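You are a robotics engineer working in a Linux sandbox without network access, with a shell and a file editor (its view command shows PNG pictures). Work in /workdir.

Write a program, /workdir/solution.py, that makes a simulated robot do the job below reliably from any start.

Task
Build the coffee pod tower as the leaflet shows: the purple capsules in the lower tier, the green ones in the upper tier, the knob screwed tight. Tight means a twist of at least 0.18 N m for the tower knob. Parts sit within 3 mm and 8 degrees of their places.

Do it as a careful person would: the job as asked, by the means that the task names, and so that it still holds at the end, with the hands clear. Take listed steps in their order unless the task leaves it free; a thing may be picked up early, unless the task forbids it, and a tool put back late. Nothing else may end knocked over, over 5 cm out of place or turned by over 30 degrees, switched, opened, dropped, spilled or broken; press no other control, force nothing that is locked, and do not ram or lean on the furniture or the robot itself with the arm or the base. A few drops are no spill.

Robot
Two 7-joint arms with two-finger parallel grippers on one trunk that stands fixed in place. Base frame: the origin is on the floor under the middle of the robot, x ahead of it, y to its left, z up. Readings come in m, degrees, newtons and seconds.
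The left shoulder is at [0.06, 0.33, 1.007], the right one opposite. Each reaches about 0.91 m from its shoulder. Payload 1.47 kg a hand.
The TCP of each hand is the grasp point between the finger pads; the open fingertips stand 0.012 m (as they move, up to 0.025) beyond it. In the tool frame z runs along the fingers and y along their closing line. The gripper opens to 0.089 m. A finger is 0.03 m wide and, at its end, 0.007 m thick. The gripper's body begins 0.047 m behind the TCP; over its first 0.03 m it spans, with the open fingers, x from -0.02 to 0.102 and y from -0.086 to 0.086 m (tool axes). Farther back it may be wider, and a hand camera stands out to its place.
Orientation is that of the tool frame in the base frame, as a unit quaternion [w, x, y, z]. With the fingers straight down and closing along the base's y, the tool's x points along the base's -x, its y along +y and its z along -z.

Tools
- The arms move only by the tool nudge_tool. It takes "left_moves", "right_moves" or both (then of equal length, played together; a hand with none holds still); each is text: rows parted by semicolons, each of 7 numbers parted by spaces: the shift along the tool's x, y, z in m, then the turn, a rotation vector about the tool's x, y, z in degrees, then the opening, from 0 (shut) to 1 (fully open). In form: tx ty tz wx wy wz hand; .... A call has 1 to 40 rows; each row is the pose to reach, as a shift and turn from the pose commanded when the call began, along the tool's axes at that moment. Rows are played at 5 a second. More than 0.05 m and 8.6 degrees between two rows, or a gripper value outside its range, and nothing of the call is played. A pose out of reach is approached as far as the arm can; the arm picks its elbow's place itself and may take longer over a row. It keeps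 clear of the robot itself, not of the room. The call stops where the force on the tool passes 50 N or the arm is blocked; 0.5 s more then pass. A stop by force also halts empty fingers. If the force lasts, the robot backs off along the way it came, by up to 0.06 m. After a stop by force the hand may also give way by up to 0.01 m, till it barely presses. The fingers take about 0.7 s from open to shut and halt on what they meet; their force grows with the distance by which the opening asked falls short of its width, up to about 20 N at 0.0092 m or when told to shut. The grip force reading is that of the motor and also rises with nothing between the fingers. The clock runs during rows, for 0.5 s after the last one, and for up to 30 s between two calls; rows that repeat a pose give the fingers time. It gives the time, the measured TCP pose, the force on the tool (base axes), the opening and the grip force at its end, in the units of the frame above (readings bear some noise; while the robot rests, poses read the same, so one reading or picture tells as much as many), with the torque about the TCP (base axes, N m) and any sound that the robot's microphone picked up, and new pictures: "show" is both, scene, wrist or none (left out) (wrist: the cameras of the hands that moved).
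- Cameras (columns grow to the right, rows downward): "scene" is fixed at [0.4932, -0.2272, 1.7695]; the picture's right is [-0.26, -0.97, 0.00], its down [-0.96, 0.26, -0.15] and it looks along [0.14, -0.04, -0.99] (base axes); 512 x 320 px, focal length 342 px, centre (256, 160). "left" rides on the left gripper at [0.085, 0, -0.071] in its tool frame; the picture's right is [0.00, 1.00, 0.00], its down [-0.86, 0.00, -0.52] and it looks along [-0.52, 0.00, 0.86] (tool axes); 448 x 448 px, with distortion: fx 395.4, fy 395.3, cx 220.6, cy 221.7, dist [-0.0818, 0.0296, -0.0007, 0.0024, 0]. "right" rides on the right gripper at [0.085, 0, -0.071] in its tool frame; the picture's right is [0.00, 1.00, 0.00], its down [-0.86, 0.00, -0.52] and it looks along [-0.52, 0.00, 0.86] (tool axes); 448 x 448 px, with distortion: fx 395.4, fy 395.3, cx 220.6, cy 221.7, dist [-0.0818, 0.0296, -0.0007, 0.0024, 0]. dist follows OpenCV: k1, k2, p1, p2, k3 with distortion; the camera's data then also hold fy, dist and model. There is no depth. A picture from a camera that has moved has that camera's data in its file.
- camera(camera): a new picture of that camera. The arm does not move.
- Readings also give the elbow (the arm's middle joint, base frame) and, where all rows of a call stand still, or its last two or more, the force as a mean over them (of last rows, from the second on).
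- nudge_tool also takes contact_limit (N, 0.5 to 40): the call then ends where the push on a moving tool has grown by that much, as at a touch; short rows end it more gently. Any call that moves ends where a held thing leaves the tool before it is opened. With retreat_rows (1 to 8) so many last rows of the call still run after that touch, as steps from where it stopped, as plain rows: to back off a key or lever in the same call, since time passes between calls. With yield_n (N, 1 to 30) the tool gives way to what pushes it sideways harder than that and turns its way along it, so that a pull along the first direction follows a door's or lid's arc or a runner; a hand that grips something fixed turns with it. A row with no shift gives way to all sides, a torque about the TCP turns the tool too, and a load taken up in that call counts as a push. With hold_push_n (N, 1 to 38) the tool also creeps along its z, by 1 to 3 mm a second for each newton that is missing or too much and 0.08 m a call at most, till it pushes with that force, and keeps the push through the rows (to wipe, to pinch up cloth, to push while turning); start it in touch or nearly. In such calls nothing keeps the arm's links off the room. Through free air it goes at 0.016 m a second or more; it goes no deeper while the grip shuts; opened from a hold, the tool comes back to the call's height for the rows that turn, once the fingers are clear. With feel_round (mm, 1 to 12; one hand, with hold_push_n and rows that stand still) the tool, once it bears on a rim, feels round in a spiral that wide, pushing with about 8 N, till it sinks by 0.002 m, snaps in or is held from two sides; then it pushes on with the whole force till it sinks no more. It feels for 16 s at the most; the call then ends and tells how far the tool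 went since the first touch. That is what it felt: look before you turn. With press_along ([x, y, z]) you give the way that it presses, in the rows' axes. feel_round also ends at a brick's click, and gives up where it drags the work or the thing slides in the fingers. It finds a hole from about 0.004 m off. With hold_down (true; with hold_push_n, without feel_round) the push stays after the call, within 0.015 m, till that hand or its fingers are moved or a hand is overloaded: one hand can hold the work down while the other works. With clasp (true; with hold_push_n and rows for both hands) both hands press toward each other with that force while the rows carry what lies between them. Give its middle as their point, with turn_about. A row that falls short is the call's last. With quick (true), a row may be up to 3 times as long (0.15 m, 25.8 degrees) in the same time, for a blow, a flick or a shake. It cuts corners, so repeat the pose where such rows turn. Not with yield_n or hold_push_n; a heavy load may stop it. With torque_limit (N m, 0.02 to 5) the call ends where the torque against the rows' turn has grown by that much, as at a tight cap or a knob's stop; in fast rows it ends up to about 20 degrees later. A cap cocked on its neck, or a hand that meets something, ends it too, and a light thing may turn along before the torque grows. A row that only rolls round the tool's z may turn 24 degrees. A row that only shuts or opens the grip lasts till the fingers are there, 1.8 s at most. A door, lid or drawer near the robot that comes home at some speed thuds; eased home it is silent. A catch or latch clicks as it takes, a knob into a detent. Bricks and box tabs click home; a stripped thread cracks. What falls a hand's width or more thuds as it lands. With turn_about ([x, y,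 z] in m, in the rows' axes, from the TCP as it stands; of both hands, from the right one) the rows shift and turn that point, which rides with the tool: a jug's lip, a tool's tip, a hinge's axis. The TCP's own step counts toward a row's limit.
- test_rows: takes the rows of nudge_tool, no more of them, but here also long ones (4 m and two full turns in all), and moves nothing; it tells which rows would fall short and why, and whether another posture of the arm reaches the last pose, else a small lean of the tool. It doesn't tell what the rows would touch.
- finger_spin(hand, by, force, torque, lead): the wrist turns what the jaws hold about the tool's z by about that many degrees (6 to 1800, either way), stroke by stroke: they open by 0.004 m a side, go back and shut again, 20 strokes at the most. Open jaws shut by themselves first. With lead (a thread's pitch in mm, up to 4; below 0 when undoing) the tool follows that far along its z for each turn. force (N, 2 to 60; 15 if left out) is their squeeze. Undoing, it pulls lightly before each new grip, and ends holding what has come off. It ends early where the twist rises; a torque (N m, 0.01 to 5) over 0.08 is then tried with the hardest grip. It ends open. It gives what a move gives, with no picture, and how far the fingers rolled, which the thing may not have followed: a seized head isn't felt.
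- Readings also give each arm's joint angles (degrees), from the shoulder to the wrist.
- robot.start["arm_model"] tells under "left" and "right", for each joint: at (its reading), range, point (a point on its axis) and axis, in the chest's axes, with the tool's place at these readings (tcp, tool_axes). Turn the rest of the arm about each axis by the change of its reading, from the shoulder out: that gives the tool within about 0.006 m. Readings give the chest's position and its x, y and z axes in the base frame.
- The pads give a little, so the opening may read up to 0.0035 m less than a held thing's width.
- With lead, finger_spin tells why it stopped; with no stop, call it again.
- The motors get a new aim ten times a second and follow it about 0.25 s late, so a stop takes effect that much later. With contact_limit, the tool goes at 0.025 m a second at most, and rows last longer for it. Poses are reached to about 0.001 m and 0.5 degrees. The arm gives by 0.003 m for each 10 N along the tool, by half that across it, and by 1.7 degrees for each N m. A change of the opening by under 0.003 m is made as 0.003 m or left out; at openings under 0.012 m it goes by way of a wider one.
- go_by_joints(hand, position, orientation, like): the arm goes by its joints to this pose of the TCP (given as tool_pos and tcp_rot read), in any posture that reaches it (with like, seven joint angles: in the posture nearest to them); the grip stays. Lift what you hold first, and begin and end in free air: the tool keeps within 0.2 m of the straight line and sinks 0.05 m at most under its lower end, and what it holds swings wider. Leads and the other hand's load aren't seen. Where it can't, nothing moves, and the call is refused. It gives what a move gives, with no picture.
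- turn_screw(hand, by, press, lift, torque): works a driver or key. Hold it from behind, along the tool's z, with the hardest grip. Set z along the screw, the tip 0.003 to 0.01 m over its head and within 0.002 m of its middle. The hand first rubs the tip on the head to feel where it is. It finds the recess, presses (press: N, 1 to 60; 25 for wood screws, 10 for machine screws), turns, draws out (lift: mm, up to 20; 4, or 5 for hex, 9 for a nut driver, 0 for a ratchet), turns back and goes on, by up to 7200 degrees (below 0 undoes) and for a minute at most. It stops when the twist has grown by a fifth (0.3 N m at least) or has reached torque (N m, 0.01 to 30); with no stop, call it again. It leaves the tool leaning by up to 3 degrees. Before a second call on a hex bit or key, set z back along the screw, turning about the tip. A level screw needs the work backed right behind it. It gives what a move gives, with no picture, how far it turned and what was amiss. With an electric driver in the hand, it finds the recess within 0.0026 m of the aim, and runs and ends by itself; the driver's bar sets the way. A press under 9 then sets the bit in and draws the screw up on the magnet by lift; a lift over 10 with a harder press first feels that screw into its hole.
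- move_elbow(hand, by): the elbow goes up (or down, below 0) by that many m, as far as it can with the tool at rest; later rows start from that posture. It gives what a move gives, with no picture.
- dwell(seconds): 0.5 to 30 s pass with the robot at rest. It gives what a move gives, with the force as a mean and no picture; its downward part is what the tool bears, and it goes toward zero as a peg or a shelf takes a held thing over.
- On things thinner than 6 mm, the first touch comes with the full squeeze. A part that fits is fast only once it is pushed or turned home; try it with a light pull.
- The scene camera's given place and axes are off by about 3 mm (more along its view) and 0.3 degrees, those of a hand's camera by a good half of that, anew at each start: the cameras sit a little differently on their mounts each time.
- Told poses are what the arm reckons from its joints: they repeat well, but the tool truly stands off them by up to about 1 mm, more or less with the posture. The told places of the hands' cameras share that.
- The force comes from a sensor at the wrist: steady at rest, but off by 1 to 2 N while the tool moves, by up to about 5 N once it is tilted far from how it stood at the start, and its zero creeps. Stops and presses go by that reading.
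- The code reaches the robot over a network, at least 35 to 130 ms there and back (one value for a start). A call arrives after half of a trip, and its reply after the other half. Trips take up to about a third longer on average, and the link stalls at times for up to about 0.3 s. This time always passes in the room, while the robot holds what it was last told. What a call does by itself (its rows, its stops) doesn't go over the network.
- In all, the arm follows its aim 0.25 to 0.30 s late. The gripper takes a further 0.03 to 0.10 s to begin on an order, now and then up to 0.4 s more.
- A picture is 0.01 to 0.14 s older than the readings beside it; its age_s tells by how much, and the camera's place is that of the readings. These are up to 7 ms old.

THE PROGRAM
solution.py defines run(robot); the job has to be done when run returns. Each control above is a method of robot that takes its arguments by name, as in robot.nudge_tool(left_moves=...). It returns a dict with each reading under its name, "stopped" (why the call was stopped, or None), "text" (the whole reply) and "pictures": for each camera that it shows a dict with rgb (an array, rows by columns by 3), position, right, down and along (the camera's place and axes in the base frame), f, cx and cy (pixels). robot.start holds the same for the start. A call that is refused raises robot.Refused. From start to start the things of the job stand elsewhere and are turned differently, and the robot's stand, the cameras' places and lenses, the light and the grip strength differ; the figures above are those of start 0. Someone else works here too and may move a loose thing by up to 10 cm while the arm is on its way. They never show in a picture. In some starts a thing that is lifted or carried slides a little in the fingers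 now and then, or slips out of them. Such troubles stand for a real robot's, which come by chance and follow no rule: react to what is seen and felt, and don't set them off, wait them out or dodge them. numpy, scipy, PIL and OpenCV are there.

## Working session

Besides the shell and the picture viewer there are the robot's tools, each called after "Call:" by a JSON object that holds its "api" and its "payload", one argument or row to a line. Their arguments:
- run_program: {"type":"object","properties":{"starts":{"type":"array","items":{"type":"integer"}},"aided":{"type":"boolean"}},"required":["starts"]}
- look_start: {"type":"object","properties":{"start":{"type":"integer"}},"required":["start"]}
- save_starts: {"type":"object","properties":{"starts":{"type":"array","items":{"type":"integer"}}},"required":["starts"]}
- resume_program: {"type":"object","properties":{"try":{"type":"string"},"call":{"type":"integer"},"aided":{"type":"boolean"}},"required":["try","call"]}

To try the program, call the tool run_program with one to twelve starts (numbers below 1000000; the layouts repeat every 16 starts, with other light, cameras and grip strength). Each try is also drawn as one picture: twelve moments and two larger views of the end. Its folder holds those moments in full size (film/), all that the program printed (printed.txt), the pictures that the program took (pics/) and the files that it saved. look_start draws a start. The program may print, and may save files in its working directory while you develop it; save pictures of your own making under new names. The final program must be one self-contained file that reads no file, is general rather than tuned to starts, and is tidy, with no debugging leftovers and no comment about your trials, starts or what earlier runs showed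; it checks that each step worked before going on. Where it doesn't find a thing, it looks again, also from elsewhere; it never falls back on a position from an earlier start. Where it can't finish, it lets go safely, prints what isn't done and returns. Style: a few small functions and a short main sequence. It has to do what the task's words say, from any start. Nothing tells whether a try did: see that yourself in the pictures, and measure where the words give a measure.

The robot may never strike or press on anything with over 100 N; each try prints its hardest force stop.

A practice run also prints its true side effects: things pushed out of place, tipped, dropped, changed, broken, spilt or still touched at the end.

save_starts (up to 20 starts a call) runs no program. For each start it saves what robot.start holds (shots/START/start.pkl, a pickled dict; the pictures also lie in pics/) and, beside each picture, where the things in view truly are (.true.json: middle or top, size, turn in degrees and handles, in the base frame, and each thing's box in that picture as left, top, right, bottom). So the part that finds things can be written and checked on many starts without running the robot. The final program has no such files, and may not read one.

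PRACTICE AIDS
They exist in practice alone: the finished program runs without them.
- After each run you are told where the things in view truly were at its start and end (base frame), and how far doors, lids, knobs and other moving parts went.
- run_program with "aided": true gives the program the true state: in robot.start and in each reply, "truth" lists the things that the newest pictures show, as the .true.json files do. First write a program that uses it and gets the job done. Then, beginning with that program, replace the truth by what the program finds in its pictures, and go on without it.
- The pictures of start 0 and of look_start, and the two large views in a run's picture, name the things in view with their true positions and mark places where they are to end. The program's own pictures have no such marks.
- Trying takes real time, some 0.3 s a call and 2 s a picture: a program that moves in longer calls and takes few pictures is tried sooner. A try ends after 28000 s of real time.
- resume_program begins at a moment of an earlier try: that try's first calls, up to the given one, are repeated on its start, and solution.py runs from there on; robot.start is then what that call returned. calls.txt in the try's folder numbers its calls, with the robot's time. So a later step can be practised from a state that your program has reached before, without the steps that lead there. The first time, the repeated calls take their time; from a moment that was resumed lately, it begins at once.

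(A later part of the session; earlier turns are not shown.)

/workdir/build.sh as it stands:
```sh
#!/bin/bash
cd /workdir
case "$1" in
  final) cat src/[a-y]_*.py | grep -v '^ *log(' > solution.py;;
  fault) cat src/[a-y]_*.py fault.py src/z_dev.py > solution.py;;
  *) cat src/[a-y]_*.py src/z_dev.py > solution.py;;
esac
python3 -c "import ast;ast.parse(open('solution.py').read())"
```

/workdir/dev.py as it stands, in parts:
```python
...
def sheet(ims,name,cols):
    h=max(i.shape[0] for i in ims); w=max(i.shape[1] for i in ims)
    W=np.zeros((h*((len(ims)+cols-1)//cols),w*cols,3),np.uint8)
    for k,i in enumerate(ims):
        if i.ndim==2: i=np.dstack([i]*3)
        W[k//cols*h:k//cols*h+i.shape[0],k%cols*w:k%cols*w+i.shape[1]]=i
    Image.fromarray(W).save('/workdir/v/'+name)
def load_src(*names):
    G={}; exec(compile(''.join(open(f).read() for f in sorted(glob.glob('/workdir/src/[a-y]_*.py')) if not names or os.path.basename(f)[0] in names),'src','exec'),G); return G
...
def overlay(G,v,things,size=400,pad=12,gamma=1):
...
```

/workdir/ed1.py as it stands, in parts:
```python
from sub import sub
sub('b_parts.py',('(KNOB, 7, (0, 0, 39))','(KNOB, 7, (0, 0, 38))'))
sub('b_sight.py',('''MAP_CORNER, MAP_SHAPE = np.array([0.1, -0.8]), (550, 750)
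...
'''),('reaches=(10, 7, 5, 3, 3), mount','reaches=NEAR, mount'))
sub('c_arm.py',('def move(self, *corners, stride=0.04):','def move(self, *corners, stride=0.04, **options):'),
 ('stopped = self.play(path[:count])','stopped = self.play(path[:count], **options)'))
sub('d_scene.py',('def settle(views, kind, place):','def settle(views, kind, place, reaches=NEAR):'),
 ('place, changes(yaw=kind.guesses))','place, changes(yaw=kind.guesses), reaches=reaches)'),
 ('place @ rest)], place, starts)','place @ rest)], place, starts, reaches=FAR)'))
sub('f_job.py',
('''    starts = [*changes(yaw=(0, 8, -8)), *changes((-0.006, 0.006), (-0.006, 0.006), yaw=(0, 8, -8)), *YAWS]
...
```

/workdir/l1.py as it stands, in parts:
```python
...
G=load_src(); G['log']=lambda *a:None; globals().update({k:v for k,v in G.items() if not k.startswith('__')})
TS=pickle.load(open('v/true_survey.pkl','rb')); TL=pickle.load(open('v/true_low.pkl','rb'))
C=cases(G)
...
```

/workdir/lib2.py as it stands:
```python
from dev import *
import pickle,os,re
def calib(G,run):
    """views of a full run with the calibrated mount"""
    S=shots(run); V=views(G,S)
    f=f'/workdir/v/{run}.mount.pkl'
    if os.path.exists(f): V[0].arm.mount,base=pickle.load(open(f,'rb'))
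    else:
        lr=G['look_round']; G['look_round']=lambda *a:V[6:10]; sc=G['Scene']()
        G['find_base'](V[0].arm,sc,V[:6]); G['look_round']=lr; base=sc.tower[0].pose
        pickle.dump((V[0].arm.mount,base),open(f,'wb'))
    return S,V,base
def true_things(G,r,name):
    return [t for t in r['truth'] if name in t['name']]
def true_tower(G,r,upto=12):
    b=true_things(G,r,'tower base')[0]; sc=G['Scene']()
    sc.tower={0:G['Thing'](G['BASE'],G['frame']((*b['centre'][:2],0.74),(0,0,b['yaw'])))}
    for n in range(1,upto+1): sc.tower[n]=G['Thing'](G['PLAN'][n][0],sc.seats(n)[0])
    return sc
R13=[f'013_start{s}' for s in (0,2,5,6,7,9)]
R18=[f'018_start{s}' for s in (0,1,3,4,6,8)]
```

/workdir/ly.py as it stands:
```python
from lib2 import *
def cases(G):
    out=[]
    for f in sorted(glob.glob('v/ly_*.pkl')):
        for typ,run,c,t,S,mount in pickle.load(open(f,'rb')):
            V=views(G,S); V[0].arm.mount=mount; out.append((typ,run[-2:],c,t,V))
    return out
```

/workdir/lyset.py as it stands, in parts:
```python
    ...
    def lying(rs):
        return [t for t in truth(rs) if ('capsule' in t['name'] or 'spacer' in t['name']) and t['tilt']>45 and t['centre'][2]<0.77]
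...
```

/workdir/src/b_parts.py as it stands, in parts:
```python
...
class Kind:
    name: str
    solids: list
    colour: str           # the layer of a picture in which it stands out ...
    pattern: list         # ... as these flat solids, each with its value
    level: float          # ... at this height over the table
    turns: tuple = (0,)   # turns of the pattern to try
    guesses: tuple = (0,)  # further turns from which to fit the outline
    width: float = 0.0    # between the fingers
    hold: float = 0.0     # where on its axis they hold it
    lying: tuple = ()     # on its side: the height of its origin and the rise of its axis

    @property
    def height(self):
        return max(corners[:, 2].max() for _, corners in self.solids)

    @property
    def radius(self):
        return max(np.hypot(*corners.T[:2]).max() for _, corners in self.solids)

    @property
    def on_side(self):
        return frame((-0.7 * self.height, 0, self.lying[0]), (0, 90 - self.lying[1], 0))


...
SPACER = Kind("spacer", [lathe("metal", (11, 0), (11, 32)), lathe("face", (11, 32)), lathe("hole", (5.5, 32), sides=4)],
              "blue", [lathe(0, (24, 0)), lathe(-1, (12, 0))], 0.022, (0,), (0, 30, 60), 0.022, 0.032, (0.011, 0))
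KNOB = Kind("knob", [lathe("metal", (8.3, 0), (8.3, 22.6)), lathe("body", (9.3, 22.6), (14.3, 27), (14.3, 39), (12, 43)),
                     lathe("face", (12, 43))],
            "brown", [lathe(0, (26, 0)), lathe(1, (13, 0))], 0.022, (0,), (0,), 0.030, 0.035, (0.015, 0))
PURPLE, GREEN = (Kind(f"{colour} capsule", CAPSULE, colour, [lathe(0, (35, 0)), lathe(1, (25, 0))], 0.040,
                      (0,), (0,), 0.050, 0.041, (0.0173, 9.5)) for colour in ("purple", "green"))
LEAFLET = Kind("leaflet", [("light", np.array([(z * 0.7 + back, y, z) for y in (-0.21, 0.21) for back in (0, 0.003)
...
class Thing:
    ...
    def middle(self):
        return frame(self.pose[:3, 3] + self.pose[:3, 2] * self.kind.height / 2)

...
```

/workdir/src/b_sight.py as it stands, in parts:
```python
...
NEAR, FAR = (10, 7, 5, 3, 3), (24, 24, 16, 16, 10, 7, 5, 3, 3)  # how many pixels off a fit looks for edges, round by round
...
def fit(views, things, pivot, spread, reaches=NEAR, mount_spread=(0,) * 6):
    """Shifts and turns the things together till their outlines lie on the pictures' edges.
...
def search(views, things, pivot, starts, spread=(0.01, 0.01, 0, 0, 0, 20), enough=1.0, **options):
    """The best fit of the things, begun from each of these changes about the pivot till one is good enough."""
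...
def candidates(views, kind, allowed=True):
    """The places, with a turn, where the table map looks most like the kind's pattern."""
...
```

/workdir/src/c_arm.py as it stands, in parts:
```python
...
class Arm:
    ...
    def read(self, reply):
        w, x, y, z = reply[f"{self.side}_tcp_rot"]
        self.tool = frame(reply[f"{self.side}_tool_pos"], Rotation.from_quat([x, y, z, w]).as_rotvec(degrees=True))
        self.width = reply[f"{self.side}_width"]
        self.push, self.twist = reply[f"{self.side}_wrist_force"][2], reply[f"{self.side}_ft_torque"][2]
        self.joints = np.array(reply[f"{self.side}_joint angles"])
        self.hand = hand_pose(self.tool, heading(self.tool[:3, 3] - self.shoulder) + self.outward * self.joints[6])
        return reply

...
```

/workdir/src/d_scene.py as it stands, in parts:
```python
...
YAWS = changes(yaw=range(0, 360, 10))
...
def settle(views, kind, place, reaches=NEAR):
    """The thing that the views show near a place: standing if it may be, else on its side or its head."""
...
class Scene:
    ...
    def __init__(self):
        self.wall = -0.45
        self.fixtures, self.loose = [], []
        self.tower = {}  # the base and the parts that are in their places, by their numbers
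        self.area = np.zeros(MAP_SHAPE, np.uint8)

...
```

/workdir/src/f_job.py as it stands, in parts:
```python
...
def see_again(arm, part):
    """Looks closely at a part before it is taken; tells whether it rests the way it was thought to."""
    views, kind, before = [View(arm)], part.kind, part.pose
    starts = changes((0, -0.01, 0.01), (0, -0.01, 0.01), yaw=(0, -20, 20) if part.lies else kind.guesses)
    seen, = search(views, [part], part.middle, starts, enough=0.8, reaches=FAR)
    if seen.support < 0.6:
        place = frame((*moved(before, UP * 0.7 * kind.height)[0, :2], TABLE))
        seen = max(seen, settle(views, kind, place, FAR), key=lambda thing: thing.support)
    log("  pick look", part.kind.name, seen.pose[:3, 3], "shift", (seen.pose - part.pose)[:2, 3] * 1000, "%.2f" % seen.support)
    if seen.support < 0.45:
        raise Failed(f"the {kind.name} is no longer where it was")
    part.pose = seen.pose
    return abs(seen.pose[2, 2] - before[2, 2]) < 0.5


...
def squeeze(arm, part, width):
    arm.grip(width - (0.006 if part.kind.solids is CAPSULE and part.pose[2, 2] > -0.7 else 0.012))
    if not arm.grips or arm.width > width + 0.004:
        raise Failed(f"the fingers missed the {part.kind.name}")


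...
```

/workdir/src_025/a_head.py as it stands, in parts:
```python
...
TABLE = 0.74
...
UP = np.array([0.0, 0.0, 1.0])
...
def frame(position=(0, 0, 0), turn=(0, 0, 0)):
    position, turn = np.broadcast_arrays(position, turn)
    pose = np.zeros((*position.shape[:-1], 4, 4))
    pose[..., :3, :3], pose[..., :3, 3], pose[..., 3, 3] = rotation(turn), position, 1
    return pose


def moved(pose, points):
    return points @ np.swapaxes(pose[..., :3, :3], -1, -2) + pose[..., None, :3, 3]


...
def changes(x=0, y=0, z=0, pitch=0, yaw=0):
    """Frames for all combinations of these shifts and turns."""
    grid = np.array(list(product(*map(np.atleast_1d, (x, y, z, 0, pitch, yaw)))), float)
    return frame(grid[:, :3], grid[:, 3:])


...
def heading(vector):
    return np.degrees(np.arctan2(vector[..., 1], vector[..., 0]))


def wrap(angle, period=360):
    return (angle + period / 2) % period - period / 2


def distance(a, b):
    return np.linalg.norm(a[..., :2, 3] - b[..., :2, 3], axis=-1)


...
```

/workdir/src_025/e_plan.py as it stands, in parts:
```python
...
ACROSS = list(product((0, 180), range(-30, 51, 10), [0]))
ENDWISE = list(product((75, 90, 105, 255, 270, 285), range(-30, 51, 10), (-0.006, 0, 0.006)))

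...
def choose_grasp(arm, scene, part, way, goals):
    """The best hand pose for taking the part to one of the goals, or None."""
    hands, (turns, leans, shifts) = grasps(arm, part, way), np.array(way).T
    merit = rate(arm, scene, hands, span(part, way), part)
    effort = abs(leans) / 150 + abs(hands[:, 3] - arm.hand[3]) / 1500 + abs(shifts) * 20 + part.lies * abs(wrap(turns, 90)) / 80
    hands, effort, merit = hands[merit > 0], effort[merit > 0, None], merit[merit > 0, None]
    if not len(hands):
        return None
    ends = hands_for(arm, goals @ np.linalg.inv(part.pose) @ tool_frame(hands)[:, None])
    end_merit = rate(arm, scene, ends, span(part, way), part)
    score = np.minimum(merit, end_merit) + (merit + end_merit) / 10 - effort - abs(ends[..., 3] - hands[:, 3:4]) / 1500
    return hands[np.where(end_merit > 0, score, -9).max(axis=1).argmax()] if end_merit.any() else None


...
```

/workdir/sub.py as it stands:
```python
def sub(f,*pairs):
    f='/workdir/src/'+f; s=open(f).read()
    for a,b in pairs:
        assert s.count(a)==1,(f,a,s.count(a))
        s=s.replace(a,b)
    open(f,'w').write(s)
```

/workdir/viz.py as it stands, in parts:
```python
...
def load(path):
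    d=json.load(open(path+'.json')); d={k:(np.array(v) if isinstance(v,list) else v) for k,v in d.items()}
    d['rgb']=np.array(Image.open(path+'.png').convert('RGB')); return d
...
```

```bash
cd /workdir && python3 - <<'EOF'
from sub import sub
sub('b_parts.py',("frame((-0.7 * self.height, 0, self.lying[0])","frame((-self.height / 2, 0, self.lying[0])"),("(0.0173, 9.5)","(0.0183, 9.5)"))
sub('f_job.py',("        place = frame((*moved(before, UP * 0.7 * kind.height)[0, :2], TABLE))\n        seen = max(seen, settle(views, kind, place, FAR), key=lambda thing: thing.support)",
 "        seen = max(seen, settle(views, kind, frame((*part.middle[:2, 3], TABLE)), FAR), key=lambda thing: thing.support)"))
EOF
cat > l2.py <<'EOF'
import sys,time
from ly import *
G=load_src(); G['log']=lambda *a:None; globals().update({k:v for k,v in G.items() if not k.startswith('__')})
TS=pickle.load(open('v/true_survey.pkl','rb')); TL=pickle.load(open('v/true_low.pkl','rb'))
C=cases(G)
part=int(sys.argv[1]); n=0
for typ,run,c,t,V in C:
    if typ!='survey' or 'capsule' not in t['name']: continue
    n+=1
    if n%2!=part: continue
    kind=PURPLE if 'purple' in t['name'] else GREEN
    cs=candidates(V,kind); cen=np.array(t['centre'])
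    d=[np.linalg.norm(p[:2,3]-cen[:2]) for s,p in cs]
    k=int(np.argmin(d)); P=TS[(run,c)]; place=cs[k][1]
    t0=time.time()
    st,=search(V,[Thing(kind,place)],place,changes())
    ly_,=search(V,[Thing(kind,place@kind.on_side)],place,YAWS[::3])
    hd,=search(V,[Thing(kind,place@frame(UP*kind.height,(0,180,0)))],place,YAWS[:1])
    tr=Thing(kind,P)
    print(run,c,'like %.2f stand %.2f head %.2f lying %.2f'%(cs[k][0],st.support,hd.support,ly_.support),'err %.1f mm %.0f deg'%(1000*distance(ly_.middle,tr.middle),wrap(heading(ly_.pose[:3,2])-heading(P[:3,2]))),'%.1fs'%(time.time()-t0),flush=True)
EOF
export OMP_NUM_THREADS=1; (python3 l2.py 0 > v/a.txt & python3 l2.py 1 > v/b.txt; wait); cat v/a.txt v/b.txt | sort -n
```

```text
16 135 like 0.78 stand 0.34 head 0.47 lying 0.70 err 0.2 mm -0 deg 0.4s
16 221 like 0.79 stand 0.34 head 0.43 lying 0.64 err 0.2 mm -0 deg 0.4s
16 263 like 0.77 stand 0.33 head 0.43 lying 0.56 err 0.3 mm -0 deg 0.4s
16 305 like 0.78 stand 0.36 head 0.48 lying 0.64 err 0.3 mm 1 deg 0.4s
16 352 like 0.79 stand 0.34 head 0.46 lying 0.63 err 0.1 mm -0 deg 0.4s
16 394 like 0.77 stand 0.34 head 0.42 lying 0.56 err 0.3 mm 0 deg 0.4s
16 437 like 0.78 stand 0.34 head 0.48 lying 0.61 err 0.4 mm 1 deg 0.4s
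16 482 like 0.79 stand 0.31 head 0.41 lying 0.63 err 0.2 mm -0 deg 0.4s
16 92 like 0.78 stand 0.34 head 0.43 lying 0.64 err 0.3 mm -1 deg 0.4s
17 120 like 0.36 stand 0.24 head 0.11 lying 0.27 err 15.6 mm -119 deg 0.3s
17 160 like 0.79 stand 0.35 head 0.50 lying 0.68 err 0.4 mm -0 deg 0.3s
17 202 like 0.77 stand 0.37 head 0.51 lying 0.53 err 5.1 mm 88 deg 0.3s
17 243 like 0.37 stand 0.31 head 0.22 lying 0.30 err 16.5 mm -68 deg 0.3s
17 282 like 0.79 stand 0.32 head 0.50 lying 0.72 err 0.5 mm 0 deg 0.3s
17 322 like 0.77 stand 0.37 head 0.47 lying 0.57 err 8.0 mm -30 deg 0.3s
17 361 like 0.35 stand 0.19 head 0.12 lying 0.28 err 24.8 mm -84 deg 0.3s
17 403 like 0.80 stand 0.35 head 0.45 lying 0.64 err 0.3 mm -1 deg 0.3s
17 444 like 0.78 stand 0.29 head 0.38 lying 0.50 err 6.3 mm 84 deg 0.3s
18 175 like 0.71 stand 0.41 head 0.56 lying 0.72 err 0.3 mm 0 deg 0.3s
18 230 like 0.79 stand 0.30 head 0.46 lying 0.81 err 0.3 mm 0 deg 0.4s
18 276 like 0.81 stand 0.30 head 0.45 lying 0.71 err 0.2 mm 0 deg 0.4s
18 324 like 0.80 stand 0.33 head 0.48 lying 0.69 err 0.1 mm -0 deg 0.4s
18 388 like 0.80 stand 0.29 head 0.47 lying 0.81 err 0.3 mm -0 deg 0.4s
18 435 like 0.81 stand 0.31 head 0.50 lying 0.71 err 0.4 mm -0 deg 0.4s
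18 482 like 0.80 stand 0.35 head 0.46 lying 0.68 err 0.1 mm 0 deg 0.4s
18 531 like 0.79 stand 0.31 head 0.43 lying 0.82 err 0.3 mm -0 deg 0.4s
19 277 like 0.79 stand 0.34 head 0.48 lying 0.72 err 0.3 mm -1 deg 0.5s
20 231 like 0.66 stand 0.34 head 0.50 lying 0.77 err 0.1 mm 0 deg 0.4s
20 342 like 0.79 stand 0.31 head 0.49 lying 0.76 err 0.2 mm 0 deg 0.4s
20 388 like 0.78 stand 0.34 head 0.50 lying 0.74 err 0.4 mm 1 deg 0.4s
20 435 like 0.79 stand 0.32 head 0.51 lying 0.75 err 0.2 mm 0 deg 0.4s
20 486 like 0.80 stand 0.34 head 0.53 lying 0.77 err 0.3 mm 0 deg 0.4s
20 532 like 0.78 stand 0.35 head 0.49 lying 0.75 err 0.3 mm 0 deg 0.4s
20 595 like 0.75 stand 0.37 head 0.48 lying 0.77 err 0.1 mm 0 deg 0.4s
23 261 like 0.67 stand 0.37 head 0.57 lying 0.55 err 4.6 mm 1 deg 0.3s
23 379 like 0.84 stand 0.33 head 0.44 lying 0.68 err 0.3 mm -0 deg 0.4s
23 456 like 0.84 stand 0.37 head 0.48 lying 0.75 err 0.2 mm -0 deg 0.4s
23 527 like 0.83 stand 0.30 head 0.46 lying 0.67 err 0.2 mm -0 deg 0.4s
23 581 like 0.82 stand 0.34 head 0.46 lying 0.69 err 0.4 mm 0 deg 0.4s
23 638 like 0.83 stand 0.34 head 0.49 lying 0.73 err 0.2 mm -0 deg 0.4s
23 78 like 0.75 stand 0.31 head 0.50 lying 0.79 err 0.6 mm 0 deg 0.4s
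```

```bash
cd /workdir && cat > l3.py <<'EOF'
import sys,time
from ly import *
G=load_src(); G['log']=lambda *a:None; globals().update({k:v for k,v in G.items() if not k.startswith('__')})
TL=pickle.load(open('v/true_low.pkl','rb'))
C=cases(G)
part=int(sys.argv[1]); n=0; rng=np.random.default_rng(part)
for typ,run,c,t,V in C:
    if typ!='low' or 'capsule' not in t['name']: continue
    n+=1
    if n%2!=part: continue
    kind=PURPLE if 'purple' in t['name'] else GREEN
    P=TL[(run,c)]; tr=Thing(kind,P); G['View']=lambda arm:V[0]
    o=[]
    for typ in ('near','turned','stand','head'):
        d=frame((*rng.normal(0,0.003,2),0)); place=d@frame((*tr.middle[:2,3],TABLE),UP*heading(P[:3,2]))
        pose={'near':place@kind.on_side,'turned':place@frame(turn=UP*88)@kind.on_side,'stand':place,'head':place@frame(UP*kind.height,(0,180,0))}[typ]
        th=Thing(kind,pose)
        try:
            G['see_again'](None,th); s=fit(V,[th],th.pose,(0,)*6,(3,))[0].support
            o.append('%s %.2f %s %.1f %4.0f |'%(typ,s,'L' if th.lies else 'S' if th.stands else 'H',1000*distance(th.middle,tr.middle),wrap(heading(th.pose[:3,2])-heading(P[:3,2]))))
        except Failed as e: o.append(typ+' FAIL |')
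    print(run,c,*o,flush=True)
EOF
export OMP_NUM_THREADS=1; (python3 l3.py 0 > v/a.txt & python3 l3.py 1 > v/b.txt; wait); cat v/a.txt v/b.txt | sort -n
```

```text
16 120 near FAIL | turned FAIL | stand FAIL | head FAIL |
16 197 near 0.56 L 0.6    1 | turned 0.57 L 0.5    1 | stand 0.57 L 0.5    1 | head 0.57 L 0.5    1 |
16 201 near 0.50 L 0.7    0 | turned 0.50 L 0.7    0 | stand 0.50 L 0.7    0 | head 0.50 L 0.7    0 |
16 292 near FAIL | turned FAIL | stand FAIL | head FAIL |
16 339 near FAIL | turned FAIL | stand FAIL | head FAIL |
16 422 near FAIL | turned FAIL | stand FAIL | head FAIL |
16 470 near FAIL | turned FAIL | stand FAIL | head FAIL |
18 210 near 0.78 L 1.0   -0 | turned 0.78 L 1.0   -0 | stand 0.79 L 1.0   -0 | head 0.79 L 1.0   -0 |
18 215 near 0.84 L 0.6   -0 | turned 0.84 L 0.6   -0 | stand 0.84 L 0.6   -0 | head 0.84 L 0.6   -0 |
18 265 near 0.80 L 0.5   -0 | turned 0.80 L 0.5   -0 | stand 0.80 L 0.5   -0 | head 0.80 L 0.5   -0 |
18 311 near 0.79 L 0.5   -0 | turned 0.79 L 0.5   -0 | stand 0.79 L 0.5   -0 | head 0.79 L 0.5   -0 |
18 367 near 0.63 L 0.3    0 | turned 0.64 L 0.3    0 | stand 0.64 L 0.3    0 | head 0.79 L 0.3    0 |
18 376 near 0.80 L 0.6    0 | turned 0.80 L 0.6    0 | stand 0.80 L 0.6    0 | head 0.80 L 0.6    0 |
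18 424 near 0.78 L 0.6    0 | turned 0.78 L 0.6    0 | stand 0.78 L 0.5    0 | head 0.78 L 0.5    0 |
18 469 near 0.78 L 0.6    0 | turned 0.78 L 0.6    0 | stand 0.78 L 0.6    0 | head 0.78 L 0.6    0 |
18 519 near 0.78 L 0.6    0 | turned 0.79 L 0.6    0 | stand 0.79 L 0.6    0 | head 0.78 L 0.6    0 |
18 567 near 0.77 L 0.6    0 | turned 0.77 L 0.6    0 | stand 0.78 L 0.6    0 | head 0.77 L 0.6    0 |
19 359 near 0.80 L 1.1   -2 | turned 0.80 L 1.1   -2 | stand 0.80 L 1.1   -2 | head 0.80 L 1.1   -2 |
20 271 near 0.61 L 0.4   -0 | turned 0.61 L 0.4   -0 | stand 0.61 L 0.4   -0 | head 0.61 L 0.4   -0 |
20 329 near 0.72 L 0.9    1 | turned 0.71 L 0.8    1 | stand 0.72 L 0.9    1 | head 0.72 L 0.9    1 |
20 377 near 0.64 L 0.9    1 | turned 0.64 L 0.9    1 | stand 0.64 L 0.9    1 | head 0.64 L 0.9    1 |
20 421 near 0.64 L 1.1    1 | turned 0.64 L 1.0    1 | stand 0.64 L 1.1    1 | head 0.64 L 1.1    1 |
20 473 near 0.65 L 0.8    0 | turned 0.65 L 0.8    0 | stand 0.66 L 0.8    0 | head 0.65 L 0.8    0 |
20 521 near 0.62 L 1.0    0 | turned 0.62 L 1.0    0 | stand 0.62 L 1.0    0 | head 0.62 L 1.0    0 |
20 565 near 0.73 L 1.1    2 | turned 0.74 L 1.1    2 | stand 0.74 L 1.1    2 | head 0.74 L 1.1    2 |
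20 573 near 0.72 L 0.3    0 | turned 0.72 L 0.3    0 | stand 0.72 L 0.3    1 | head 0.72 L 0.3    1 |
20 576 near 0.74 L 0.3   -0 | turned 0.74 L 0.3   -0 | stand 0.74 L 0.3   -0 | head 0.74 L 0.3   -0 |
20 632 near 0.83 L 1.4    2 | turned 0.83 L 1.4    2 | stand 0.83 L 1.4    2 | head 0.83 L 1.4    2 |
20 635 near 0.80 L 1.1    3 | turned 0.80 L 1.1    3 | stand 0.80 L 1.1    3 | head 0.80 L 1.1    3 |
23 138 near 0.72 L 0.6    1 | turned 0.72 L 0.6    1 | stand 0.72 L 0.6    1 | head 0.72 L 0.6    1 |
23 141 near 0.69 L 1.8   -2 | turned 0.59 L 1.0    1 | stand 0.61 L 1.0    1 | head 0.60 L 1.0    1 |
23 155 near 0.86 L 1.3    2 | turned 0.86 L 1.3    2 | stand 0.86 L 1.3    2 | head 0.86 L 1.3    2 |
23 158 near 0.86 L 1.0    0 | turned 0.86 L 1.0    0 | stand 0.86 L 1.0    0 | head 0.86 L 1.0    0 |
23 294 near 0.85 L 1.1   -0 | turned 0.85 L 1.1   -0 | stand 0.85 L 1.1   -0 | head 0.85 L 1.1   -0 |
23 441 near 0.75 L 0.6    1 | turned 0.75 L 0.6    1 | stand 0.75 L 0.6    1 | head 0.75 L 0.6    1 |
23 505 near 0.52 L 0.4   -1 | turned 0.53 L 0.3   -1 | stand 0.53 L 0.3   -1 | head 0.53 L 0.3   -1 |
23 559 near 0.58 L 0.4    0 | turned 0.59 L 0.4    1 | stand 0.59 L 0.4    1 | head 0.59 L 0.4    1 |
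23 561 near 0.52 L 0.5   -1 | turned 0.52 L 0.3   -1 | stand 0.52 L 0.3   -0 | head 0.52 L 0.3   -1 |
23 614 near 0.58 L 0.2    0 | turned 0.61 L 0.5    1 | stand 0.62 L 0.5    1 | head 0.62 L 0.5    1 |
23 616 near 0.53 L 0.2   -1 | turned 0.52 L 0.2   -0 | stand 0.52 L 0.2   -0 | head 0.52 L 0.2   -0 |
23 673 near 0.56 L 0.2   -0 | turned 0.58 L 0.3    1 | stand 0.58 L 0.3    1 | head 0.56 L 0.2   -0 |
23 695 near 0.74 L 1.2   -2 | turned 0.74 L 1.2   -2 | stand 0.74 L 1.2   -2 | head 0.74 L 1.2   -2 |
23 699 near 0.70 L 1.1   -2 | turned 0.70 L 1.1   -2 | stand 0.70 L 1.1   -2 | head 0.70 L 1.1   -2 |
```

```bash
cd /workdir && grep -n -B12 "fingers missed" runs/027_start23/log.txt | cut -c1-230 | head -70; python3 - <<'EOF'
from ly import *
G=load_src(); G['log']=lambda *a:None; globals().update({k:v for k,v in G.items() if not k.startswith('__')})
TL=pickle.load(open('v/true_low.pkl','rb'))
ims=[]
for typ,run,c,t,V in cases(G):
    if typ=='low' and (run,c) in [('16',120),('16',197),('16',292),('23',505),('23',561),('18',215),('20',521),('23',141)]:
        kind=PURPLE if 'purple' in t['name'] else GREEN
        ims.append(overlay(G,V[0],[Thing(kind,TL[(run,c)])],pad=50))
sheet(ims,'o.png',4)
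EOF
```

```text
652-  seated [-0.045   0.0285] 0.1 0.86
653-STEP green capsule
654-#502 nudge 9 t 972.4 [0.5028, -0.3074, 0.9396] [-72, -22, 60, 137, 58, 58, -102] ey -0.2359 F -0.1 w 0.0584 
655-#503 move_ right -0.035 t 973.6 [0.5032, -0.3067, 0.9402] [-88, -38, 69, 135, 70, 73, -109] ey -0.163 F -0.1 w 0.0584 
656-#504 nudge 4 t 975.1 [0.5023, -0.3069, 0.8216] [-106, -35, 96, 139, 84, 61, -123] ey -0.1768 F -0.5 w 0.0584 
657-#505 camera right
658-  pick look green capsule [ 0.487  -0.2941  0.7573] shift [1.5827 0.4148] 0.58
659-#506 nudge 6 t 978.6 [0.5035, -0.3082, 0.9412] [-87, -31, 67, 138, 74, 73, -117] ey -0.1951 F -0.2 w 0.0584 
660-#507 nudge 4 t 980.1 [0.504, -0.3074, 0.8205] [-115, -27, 103, 141, 88, 62, -133] ey -0.2218 F 0.1 w 0.0584 
661-  grasp [ 0.5035 -0.3081  0.7714 57.47   40.    ]
662-#508 nudge 13 3 t 983.4 [0.504, -0.3072, 0.7719] [-125, -35, 113, 140, 97, 65, -140] ey -0.2041 F -0.1 w 0.0584 
663-#509 nudge 1 t 984.5 [0.5046, -0.307, 0.7731] [-125, -35, 113, 140, 97, 65, -140] ey -0.2051 F 3.2 w 0.05 
664:FAILED the fingers missed the green capsule
--
718-#556 nudge 12 t 1075.8 [0.4996, -0.2983, 0.9401] [-66, -22, 53, 142, 70, 58, -109] ey -0.2379 F 0.0 w 0.0584 
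719-#557 move_ right -0.038 t 1077.0 [0.4998, -0.2979, 0.9397] [-84, -37, 65, 141, 79, 73, -113] ey -0.1691 F -0.1 w 0.0584 
720-#558 nudge 4 t 1078.5 [0.5005, -0.2972, 0.8208] [-107, -31, 97, 144, 94, 62, -130] ey -0.196 F -0.1 w 0.0584 
721-#559 camera right
722-  pick look green capsule [ 0.4909 -0.2812  0.7573] shift [ 3.4187 -2.573 ] 0.64
723-#560 nudge 2 t 1080.7 [0.505, -0.2994, 0.8202] [-112, -32, 100, 141, 91, 65, -132] ey -0.1981 F -0.2 w 0.0584 
724-#561 camera right
725-  pick look green capsule [ 0.4905 -0.2807  0.7573] shift [-0.4059  0.5488] 0.58
726-#562 nudge 2 t 1083.1 [0.5062, -0.295, 0.8224] [-110, -32, 99, 141, 92, 64, -131] ey -0.1959 F -0.4 w 0.0584 
727-  grasp [ 0.5067 -0.295   0.7714 56.113  40.    ]
728-#563 nudge 13 3 t 1086.4 [0.5067, -0.2952, 0.7707] [-120, -39, 111, 140, 101, 66, -138] ey -0.1832 F -0.1 w 0.0584 
729-#564 nudge 1 t 1087.5 [0.5066, -0.2953, 0.771] [-120, -39, 111, 140, 101, 66, -138] ey -0.1832 F 0.6 w 0.0544 
730:FAILED the fingers missed the green capsule
--
784-#611 nudge 7 t 1173.8 [0.4989, -0.2934, 0.9398] [-73, -29, 59, 143, 76, 62, -110] ey -0.204 F -0.2 w 0.0588 
785-#612 move_ right -0.025 t 1174.9 [0.4996, -0.2924, 0.9401] [-81, -37, 64, 142, 81, 71, -111] ey -0.166 F -0.2 w 0.0588 
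786-#613 nudge 4 t 1176.4 [0.4992, -0.2931, 0.821] [-104, -31, 96, 145, 96, 60, -128] ey -0.1939 F 0.1 w 0.0588 
787-#614 camera right
788-  pick look green capsule [ 0.4909 -0.2775  0.7573] shift [ 3.2747 -4.1033] 0.61
789-#615 nudge 2 t 1178.6 [0.5043, -0.2961, 0.8201] [-110, -31, 99, 142, 92, 64, -132] ey -0.1981 F 0.0 w 0.0588 
790-#616 camera right
791-  pick look green capsule [ 0.4907 -0.2772  0.7573] shift [-0.2006  0.2845] 0.57
792-#617 nudge 2 t 1181.0 [0.5046, -0.2953, 0.8211] [-109, -31, 99, 142, 92, 63, -131] ey -0.1969 F 0.0 w 0.0588 
793-  grasp [ 0.5041 -0.2956  0.7706 55.4668 40.    ]
794-#618 nudge 13 3 t 1184.2 [0.5047, -0.2958, 0.7705] [-120, -38, 111, 141, 101, 66, -137] ey -0.1842 F -0.1 w 0.0588 
795-#619 nudge 1 t 1185.3 [0.5046, -0.2958, 0.7707] [-120, -38, 111, 141, 101, 66, -137] ey -0.1839 F 0.5 w 0.0548 
796:FAILED the fingers missed the green capsule
```

View /workdir/v/o.png

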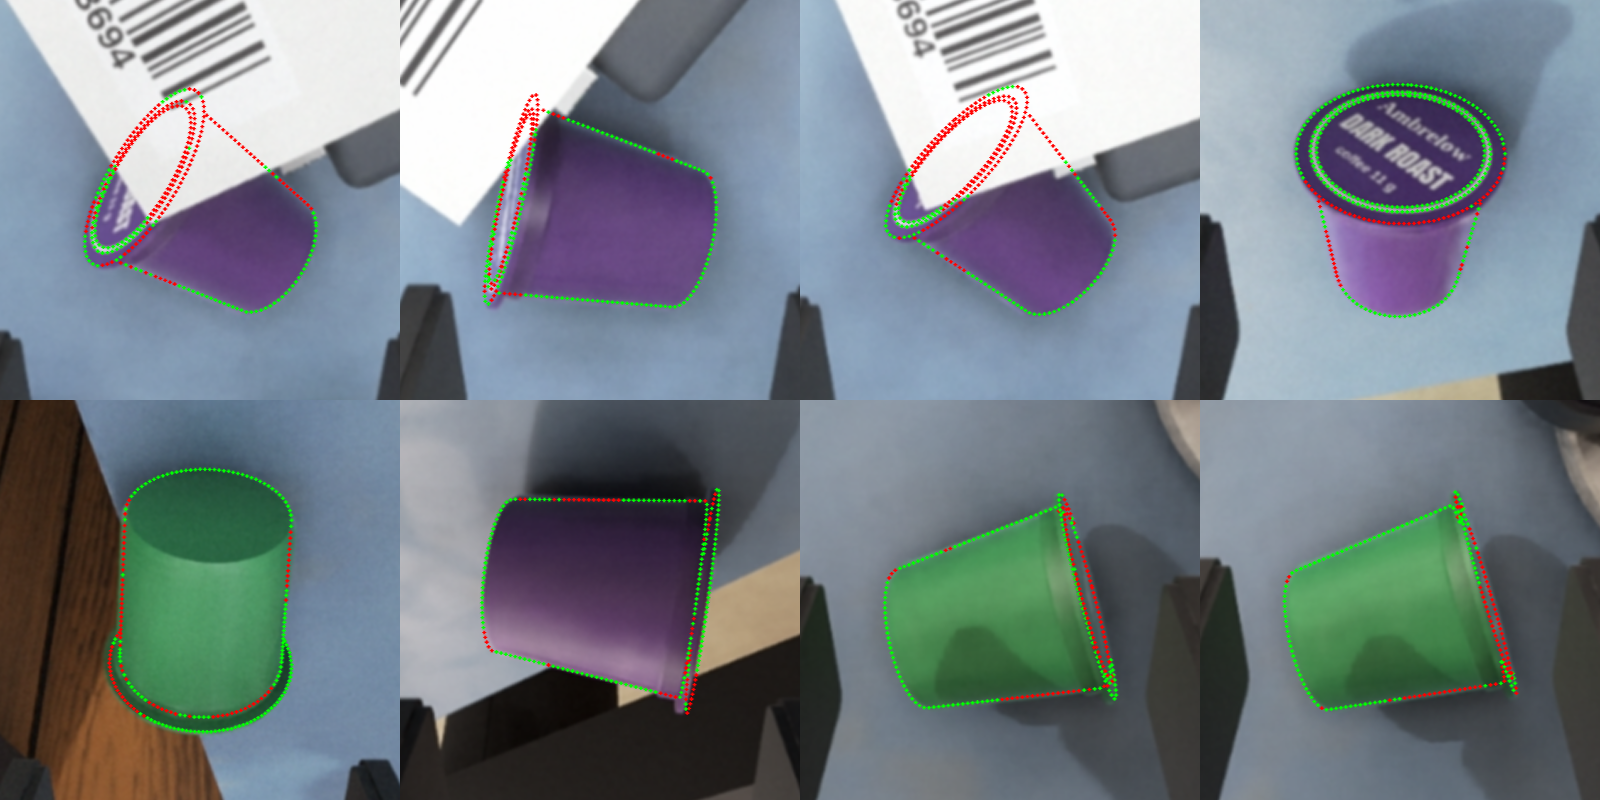

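```bash
cd /workdir && grep -n "FAILED\|DROP\|grasp \|pick look" runs/027_start18/log.txt | cut -c1-160 | tail -48; grep -n -B14 "left the fingers" runs/027_start18/log.txt | cut -c1-200 | head -40
```

```text
48:  pick look tier [ 0.5358 -0.0519  0.74  ] shift [-0.4167 -0.225 ] 0.69
50:  grasp [ 0.5318 -0.0607  0.7785 65.4972 40.    ]
75:  pick look purple capsule [ 0.4271 -0.3114  0.74  ] shift [ 0.3901 -0.515 ] 0.90
77:  grasp [  0.4278  -0.3093   0.7938  69.7265 -10.    ]
99:  pick look purple capsule [ 0.3931 -0.016   0.74  ] shift [ 0.2238 -6.678 ] 0.10
100:FAILED the purple capsule is no longer where it was
152:  pick look purple capsule [ 0.3701 -0.4202  0.74  ] shift [-0.2683 -0.6079] 0.86
155:  grasp [  0.3743  -0.4185   0.7932  22.1639 -20.    ]
179:  pick look purple capsule [0.3149 0.0183 0.74  ] shift [-0.8665  0.1239] 0.82
181:  grasp [  0.3153   0.0161   0.7938 -78.6896 -10.    ]
204:  pick look purple capsule [0.3287 0.0851 0.74  ] shift [-0.9425  0.4246] 0.86
207:  grasp [ 0.3287  0.0851  0.794  19.815   0.    ]
210:  DROP purple capsule 0.11733885394614647 -1.3825964670734479
214:FAILED dropped on purpose
268:  pick look purple capsule [0.3528 0.0759 0.7573] shift [-20.2726  31.9305] 0.63
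274:  pick look purple capsule [0.352  0.0772 0.7573] shift [-0.8287  1.2587] 0.76
276:  grasp [  0.3908   0.0658   0.7771 -16.3764   0.    ]
280:FAILED stopped in row 5 (right hand): the held thing left the tool; the commanded pose is now the measured one
334:  pick look purple capsule [0.4056 0.0424 0.7573] shift [-3.2206 -1.8606] 0.43
335:FAILED the purple capsule is no longer where it was
389:  pick look purple capsule [0.4042 0.0422 0.7573] shift [-5.1284 -2.5062] 0.42
390:FAILED the purple capsule is no longer where it was
454:  pick look purple capsule [0.4049 0.0427 0.7573] shift [ 3.9218 32.1993] 0.65
464:  pick look purple capsule [0.4054 0.0427 0.7573] shift [ 0.5096 -0.0232] 0.44
465:FAILED the purple capsule is no longer where it was
521:  pick look purple capsule [0.4056 0.0429 0.7573] shift [-3.7515 -1.1202] 0.43
522:FAILED the purple capsule is no longer where it was
575:  pick look purple capsule [0.4057 0.0427 0.7573] shift [-3.6584 -1.1575] 0.41
576:FAILED the purple capsule is no longer where it was
634:  pick look purple capsule [0.4053 0.0429 0.7573] shift [-7.5474  5.6975] 0.45
635:FAILED the purple capsule is no longer where it was
691:  pick look purple capsule [0.4056 0.0426 0.7573] shift [-3.4699 -1.3849] 0.43
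692:FAILED the purple capsule is no longer where it was
```

```bash
cd /workdir && sed -n 266,284p runs/027_start18/log.txt | cut -c1-220; cat tr.py; python3 tr.py 027_start18 208 224 purple | cut -c1-250
```

```text
#209 nudge 4 t 376.8 [0.3793, 0.0842, 0.8274] [-69, -44, 112, 112, 49, 60, -62] ey -0.1081 F 0.2 w 0.0641 
#210 camera right
  pick look purple capsule [0.3528 0.0759 0.7573] shift [-20.2726  31.9305] 0.63
#211 nudge 14 t 381.8 [0.3897, 0.0675, 0.9401] [-62, -50, 89, 106, 52, 80, 17] ey -0.1071 F -0.2 w 0.0641 
#212 move_ right 0.045 t 382.9 [0.3902, 0.0676, 0.9394] [-63, -36, 99, 107, 39, 71, 24] ey -0.1449 F -0.2 w 0.0641 
#213 nudge 3 t 384.2 [0.3914, 0.0653, 0.9402] [-63, -39, 97, 106, 41, 74, 37] ey -0.1369 F -0.2 w 0.0641 
#214 nudge 4 t 385.7 [0.3923, 0.0644, 0.8267] [-69, -46, 109, 113, 51, 61, 32] ey -0.1041 F 0.0 w 0.0641 
#215 camera right
  pick look purple capsule [0.352  0.0772 0.7573] shift [-0.8287  1.2587] 0.76
#216 nudge 2 t 388.1 [0.3908, 0.0654, 0.8279] [-68, -46, 108, 113, 51, 61, 33] ey -0.104 F 0.0 w 0.0641 
  grasp [  0.3908   0.0658   0.7771 -16.3764   0.    ]
#217 nudge 13 3 t 391.4 [0.3905, 0.0664, 0.7767] [-72, -50, 115, 114, 57, 56, 30] ey -0.087 F 0.0 w 0.0641 
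#218 nudge 1 t 392.7 [0.3906, 0.0664, 0.777] [-72, -50, 115, 114, 57, 57, 30] ey -0.0871 F 0.1 w 0.05 
#219 nudge 15 t 394.4 [0.391, 0.0664, 0.9251] [-63, -40, 98, 108, 42, 72, 37] ey -0.1321 F -0.3 w 0.0439 ['stopped in row 5 (right hand): the held thing left the tool; the commanded pose is now the measured one']
FAILED stopped in row 5 (right hand): the held thing left the tool; the commanded pose is now the measured one
#220 nudge 2 t 395.5 [0.3908, 0.0663, 0.9398] [-63, -40, 96, 106, 41, 74, 38] ey -0.1359 F -0.2 w 0.0439 
#221 nudge 13 t 398.8 [0.4003, -0.26, 1.0792] [-44, -37, 40, 122, 23, 88, -12] ey -0.2061 F -0.3 w 0.0439 
#222 nudge 1 t 399.6 [0.4002, 0.42, 1.0797] [-4, -25, -8, 122, -4, 82, -11] ey 0.332 F -0.3 w 0.0887 
#223 nudge 2 t 400.7 [0.4003, 0.4201, 1.0797] [-4, -25, -8, 122, -3, 83, -12] ey 0.3317 F -0.2 w 0.0887 
# truth of the things near the hand, per call:  tr.py RUN FIRST LAST [word]
import sys,pickle,numpy as np
C=pickle.load(open(f'/workdir/runs/{sys.argv[1]}/calls.pkl','rb')); hand=None
for i,(n,k,r) in enumerate(C):
    hand=np.array(r.get('right_tool_pos',hand))
    if int(sys.argv[2])<=i<=int(sys.argv[3]) and r.get('truth'):
        w=sys.argv[4] if len(sys.argv)>4 else None
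        T=[t for t in r['truth'] if (w in t['name'] if w else np.linalg.norm((np.array(t['centre'])-hand)[:2])<0.02)]
        print(i,n[:5],hand,'F',r.get('right_wrist_force'),'w',r.get('right_width'),[(t['name'][:12],t['centre'],t.get('yaw'),t.get('tilt')) for t in T])
208 move_ [0.3789 0.084  0.9392] F [0.1, 0.4, 0.0] w 0.0641 [('purple coffe', [0.592, -0.246, 0.779], -6.0, 0), ('purple coffe', [0.515, -0.174, 0.779], 19.0, 0), ('purple coffe', [0.373, 0.07, 0.762], -116.0, 80), ('purple coffe', [0.517, -0.248, 0.
209 nudge [0.3793 0.0842 0.8274] F [-0.3, 0.6, 0.2] w 0.0641 [('purple coffe', [0.592, -0.246, 0.779], -6.0, 0), ('purple coffe', [0.515, -0.174, 0.779], 19.0, 0), ('purple coffe', [0.373, 0.07, 0.762], -116.0, 80), ('purple coffe', [0.517, -0.248, 0
210 camer [0.3793 0.0842 0.8274] F None w None [('purple coffe', [0.592, -0.246, 0.779], -6.0, 0), ('purple coffe', [0.515, -0.174, 0.779], 19.0, 0), ('purple coffe', [0.373, 0.07, 0.762], -116.0, 80), ('purple coffe', [0.517, -0.248, 0.779], 149.0, 
211 nudge [0.3897 0.0675 0.9401] F [-0.6, 0.9, -0.2] w 0.0641 [('purple coffe', [0.592, -0.246, 0.779], -6.0, 0), ('purple coffe', [0.515, -0.174, 0.779], 19.0, 0), ('purple coffe', [0.373, 0.07, 0.762], -116.0, 80), ('purple coffe', [0.517, -0.248, 
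212 move_ [0.3902 0.0676 0.9394] F [0.5, 0.3, -0.2] w 0.0641 [('purple coffe', [0.592, -0.246, 0.779], -6.0, 0), ('purple coffe', [0.515, -0.174, 0.779], 19.0, 0), ('purple coffe', [0.373, 0.07, 0.762], -116.0, 80), ('purple coffe', [0.517, -0.248, 0
213 nudge [0.3914 0.0653 0.9402] F [-0.1, 0.3, -0.2] w 0.0641 [('purple coffe', [0.592, -0.246, 0.779], -6.0, 0), ('purple coffe', [0.515, -0.174, 0.779], 19.0, 0), ('purple coffe', [0.373, 0.07, 0.762], -116.0, 80), ('purple coffe', [0.517, -0.248, 
214 nudge [0.3923 0.0644 0.8267] F [0.1, 0.1, 0.0] w 0.0641 [('purple coffe', [0.592, -0.246, 0.779], -6.0, 0), ('purple coffe', [0.515, -0.174, 0.779], 19.0, 0), ('purple coffe', [0.373, 0.07, 0.762], -116.0, 80), ('purple coffe', [0.517, -0.248, 0.
215 camer [0.3923 0.0644 0.8267] F None w None [('purple coffe', [0.592, -0.246, 0.779], -6.0, 0), ('purple coffe', [0.515, -0.174, 0.779], 19.0, 0), ('purple coffe', [0.373, 0.07, 0.762], -116.0, 80), ('purple coffe', [0.517, -0.248, 0.779], 149.0, 
216 nudge [0.3908 0.0654 0.8279] F [0.1, 0.3, 0.0] w 0.0641 [('purple coffe', [0.592, -0.246, 0.779], -6.0, 0), ('purple coffe', [0.515, -0.174, 0.779], 19.0, 0), ('purple coffe', [0.373, 0.07, 0.762], -116.0, 80), ('purple coffe', [0.517, -0.248, 0.
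217 nudge [0.3905 0.0664 0.7767] F [-0.2, 0.3, 0.0] w 0.0641 [('purple coffe', [0.592, -0.246, 0.779], -6.0, 0), ('purple coffe', [0.515, -0.174, 0.779], 19.0, 0), ('purple coffe', [0.373, 0.07, 0.762], -116.0, 80), ('purple coffe', [0.517, -0.248, 0
218 nudge [0.3906 0.0664 0.777 ] F [0.0, 0.4, 0.1] w 0.05 [('purple coffe', [0.592, -0.246, 0.779], -6.0, 0), ('purple coffe', [0.515, -0.174, 0.779], 19.0, 0), ('purple coffe', [0.373, 0.071, 0.762], -115.0, 80), ('purple coffe', [0.517, -0.248, 0.7
219 nudge [0.391  0.0664 0.9251] F [0.1, 0.5, -0.3] w 0.0439 [('purple coffe', [0.592, -0.246, 0.779], -6.0, 0), ('purple coffe', [0.515, -0.174, 0.779], 19.0, 0), ('purple coffe', [0.38, 0.04, 0.762], 133.0, 80), ('purple coffe', [0.517, -0.248, 0.7
220 nudge [0.3908 0.0663 0.9398] F [-0.3, 0.4, -0.2] w 0.0439 [('purple coffe', [0.592, -0.246, 0.779], -6.0, 0), ('purple coffe', [0.515, -0.174, 0.779], 19.0, 0), ('purple coffe', [0.384, 0.031, 0.762], 125.0, 80), ('purple coffe', [0.517, -0.248, 
221 nudge [ 0.4003 -0.26    1.0792] F [-0.1, 0.3, -0.3] w 0.0439 [('purple coffe', [0.592, -0.246, 0.779], -6.0, 0), ('purple coffe', [0.515, -0.174, 0.779], 19.0, 0), ('purple coffe', [0.384, 0.031, 0.762], 125.0, 80), ('purple coffe', [0.517, -0.24
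222 nudge [ 0.4003 -0.2604  1.0792] F [0.0, 0.4, -0.2] w 0.0439 [('purple coffe', [0.592, -0.246, 0.779], -6.0, 0), ('purple coffe', [0.515, -0.174, 0.779], 19.0, 0), ('purple coffe', [0.384, 0.031, 0.762], 125.0, 80), ('purple coffe', [0.517, -0.248
223 nudge [ 0.4002 -0.2604  1.0792] F [-0.1, 0.4, -0.2] w 0.0439 [('purple coffe', [0.592, -0.246, 0.779], -6.0, 0), ('purple coffe', [0.515, -0.174, 0.779], 19.0, 0), ('purple coffe', [0.384, 0.031, 0.762], 125.0, 80), ('purple coffe', [0.517, -0.24
224 nudge [ 0.4506 -0.2446  1.0978] F [0.7, -0.2, -0.4] w 0.0884 [('purple coffe', [0.592, -0.246, 0.779], -6.0, 0), ('purple coffe', [0.515, -0.174, 0.779], 19.0, 0), ('purple coffe', [0.384, 0.031, 0.762], 125.0, 80), ('purple coffe', [0.517, -0.24
```

```bash
cd /workdir && python3 - <<'EOF'
from sub import sub
sub('e_plan.py',("product((75, 90, 105, 255, 270, 285), range","product((90, 270), range"),
 (" + abs(shifts) * 20 + part.lies * abs(wrap(turns, 90)) / 80"," + abs(shifts) * 20"),
 ("hands, (turns, leans, shifts) = grasps","hands, (_, leans, shifts) = grasps"))
sub('f_job.py',("arm.width > width + 0.004:","arm.width > width + 0.007:"))
sub('c_arm.py',("""self.push, self.twist = reply[f"{self.side}_wrist_force"][2], reply[f"{self.side}_ft_torque"][2]""","""self.push = reply[f"{self.side}_wrist_force"][2]"""))
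sub('d_scene.py',("self.wall = -0.45\n","self.wall = -0.45  # a cautious guess till the wall has been seen\n"))
EOF
grep -n "twist" src/*.py; ./build.sh fault; cat e4.py | head -30; export OMP_NUM_THREADS=1; (python3 e4.py 026_start9 026_start11 > v/a.txt & python3 e4.py 026_start12 026_start13 > v/b.txt; wait); cut -c1-300 v/a.txt v/b.txt
```

```text
src/f_job.py:332:def stroke(arm, start, knob, turns, twist, **options):
src/f_job.py:333:    """Turns the knob, bearing down so that the tower stays, and rolls back open; tells whether that twist was met."""
src/f_job.py:335:    stopped = arm.roll([0, 0, *turns], hold_push_n=3, torque_limit=twist, **options)
import sys,time
from lib2 import *
G=load_src(); G['log']=lambda *a:None
for run in sys.argv[1:]:
    S,V,base=calib(G,run); sc=G['Scene'](); sc.tower={0:G['Thing'](G['BASE'],base)}; t0=time.time(); sc.take_stock(V[:6]); T=truth(S[:6]); bad=[]
    for t in sc.loose:
        c=t.middle[:3,3]; o=min((o for o in T if t.kind.name.split()[0] in o['name']),key=lambda o:np.linalg.norm(np.array(o['centre'])-c))
        e=np.linalg.norm((np.array(o['centre'])-c)[:2])*1000; tilt=np.degrees(np.arccos(t.pose[2,2].clip(-1,1)))
        if e>3.5 or abs(tilt-o['tilt'])>20: bad.append((t.kind.name,round(e,1),round(tilt),o['tilt'],round(t.support,2)))
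    print(run,len(sc.loose),'%.0fs'%(time.time()-t0),'min %.2f'%min(t.support for t in sc.loose),bad,flush=True)
026_start9 12 13s min 0.40 [('knob', np.float64(14.4), 0, 90, np.float64(0.4))]
026_start11 12 11s min 0.50 [('knob', np.float64(11.6), 0, 90, np.float64(0.5))]
026_start12 12 11s min 0.55 [('knob', np.float64(8.3), 0, 90, np.float64(0.62))]
026_start13 12 14s min 0.53 []
```

```bash
cd /workdir && python3 - <<'EOF'
from sub import sub
sub('b_parts.py',("    lying: tuple = ()     # on its side: the height of its origin and the rise of its axis\n",
"    lying: tuple = ()     # on its side: the height of its origin and the rise of its axis\n    heart: float = 0.0    # where on its axis its colour is centred\n"),
("frame((-self.height / 2, 0, self.lying[0])","frame((-self.heart, 0, self.lying[0])"),
("0.022, 0.032, (0.011, 0))","0.022, 0.032, (0.011, 0), 0.016)"),
("0.030, 0.035, (0.015, 0))","0.030, 0.035, (0.015, 0), 0.030)"),
("(0.0183, 9.5))","(0.0183, 9.5), 0.022)"))
sub('f_job.py',("        seen = max(seen, settle(views, kind, frame((*part.middle[:2, 3], TABLE)), FAR), key=lambda thing: thing.support)",
"        place = frame((*moved(before, UP * kind.heart)[0, :2], TABLE))\n        seen = max(seen, settle(views, kind, place, FAR), key=lambda thing: thing.support)"))
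EOF
./build.sh fault; export OMP_NUM_THREADS=1; (python3 e4.py 026_start9 026_start11 026_start21 026_start24 > v/a.txt & python3 e4.py 026_start12 026_start13 026_start31 026_start35 > v/b.txt; wait); cut -c1-300 v/a.txt v/b.txt
```

```text
026_start9 12 13s min 0.47 []
026_start11 12 11s min 0.67 []
026_start21 12 11s min 0.56 []
026_start12 12 11s min 0.55 []
026_start13 12 14s min 0.53 []
026_start31 12 14s min 0.46 []
026_start35 12 10s min 0.61 []Traceback (most recent call last):
  File "/workdir/e4.py", line 5, in <module>
    S,V,base=calib(G,run); sc=G['Scene'](); sc.tower={0:G['Thing'](G['BASE'],base)}; t0=time.time(); sc.take_stock(V[:6]); T=truth(S[:6]); bad=[]
             ~~~~~^^^^^^^
  File "/workdir/lib2.py", line 10, in calib
    G['find_base'](V[0].arm,sc,V[:6]); G['look_round']=lr; base=sc.tower[0].pose
    ~~~~~~~~~~~~~~^^^^^^^^^^^^^^^^^^^
  File "src", line 794, in find_base
Failed: the base is not where it was seen
```

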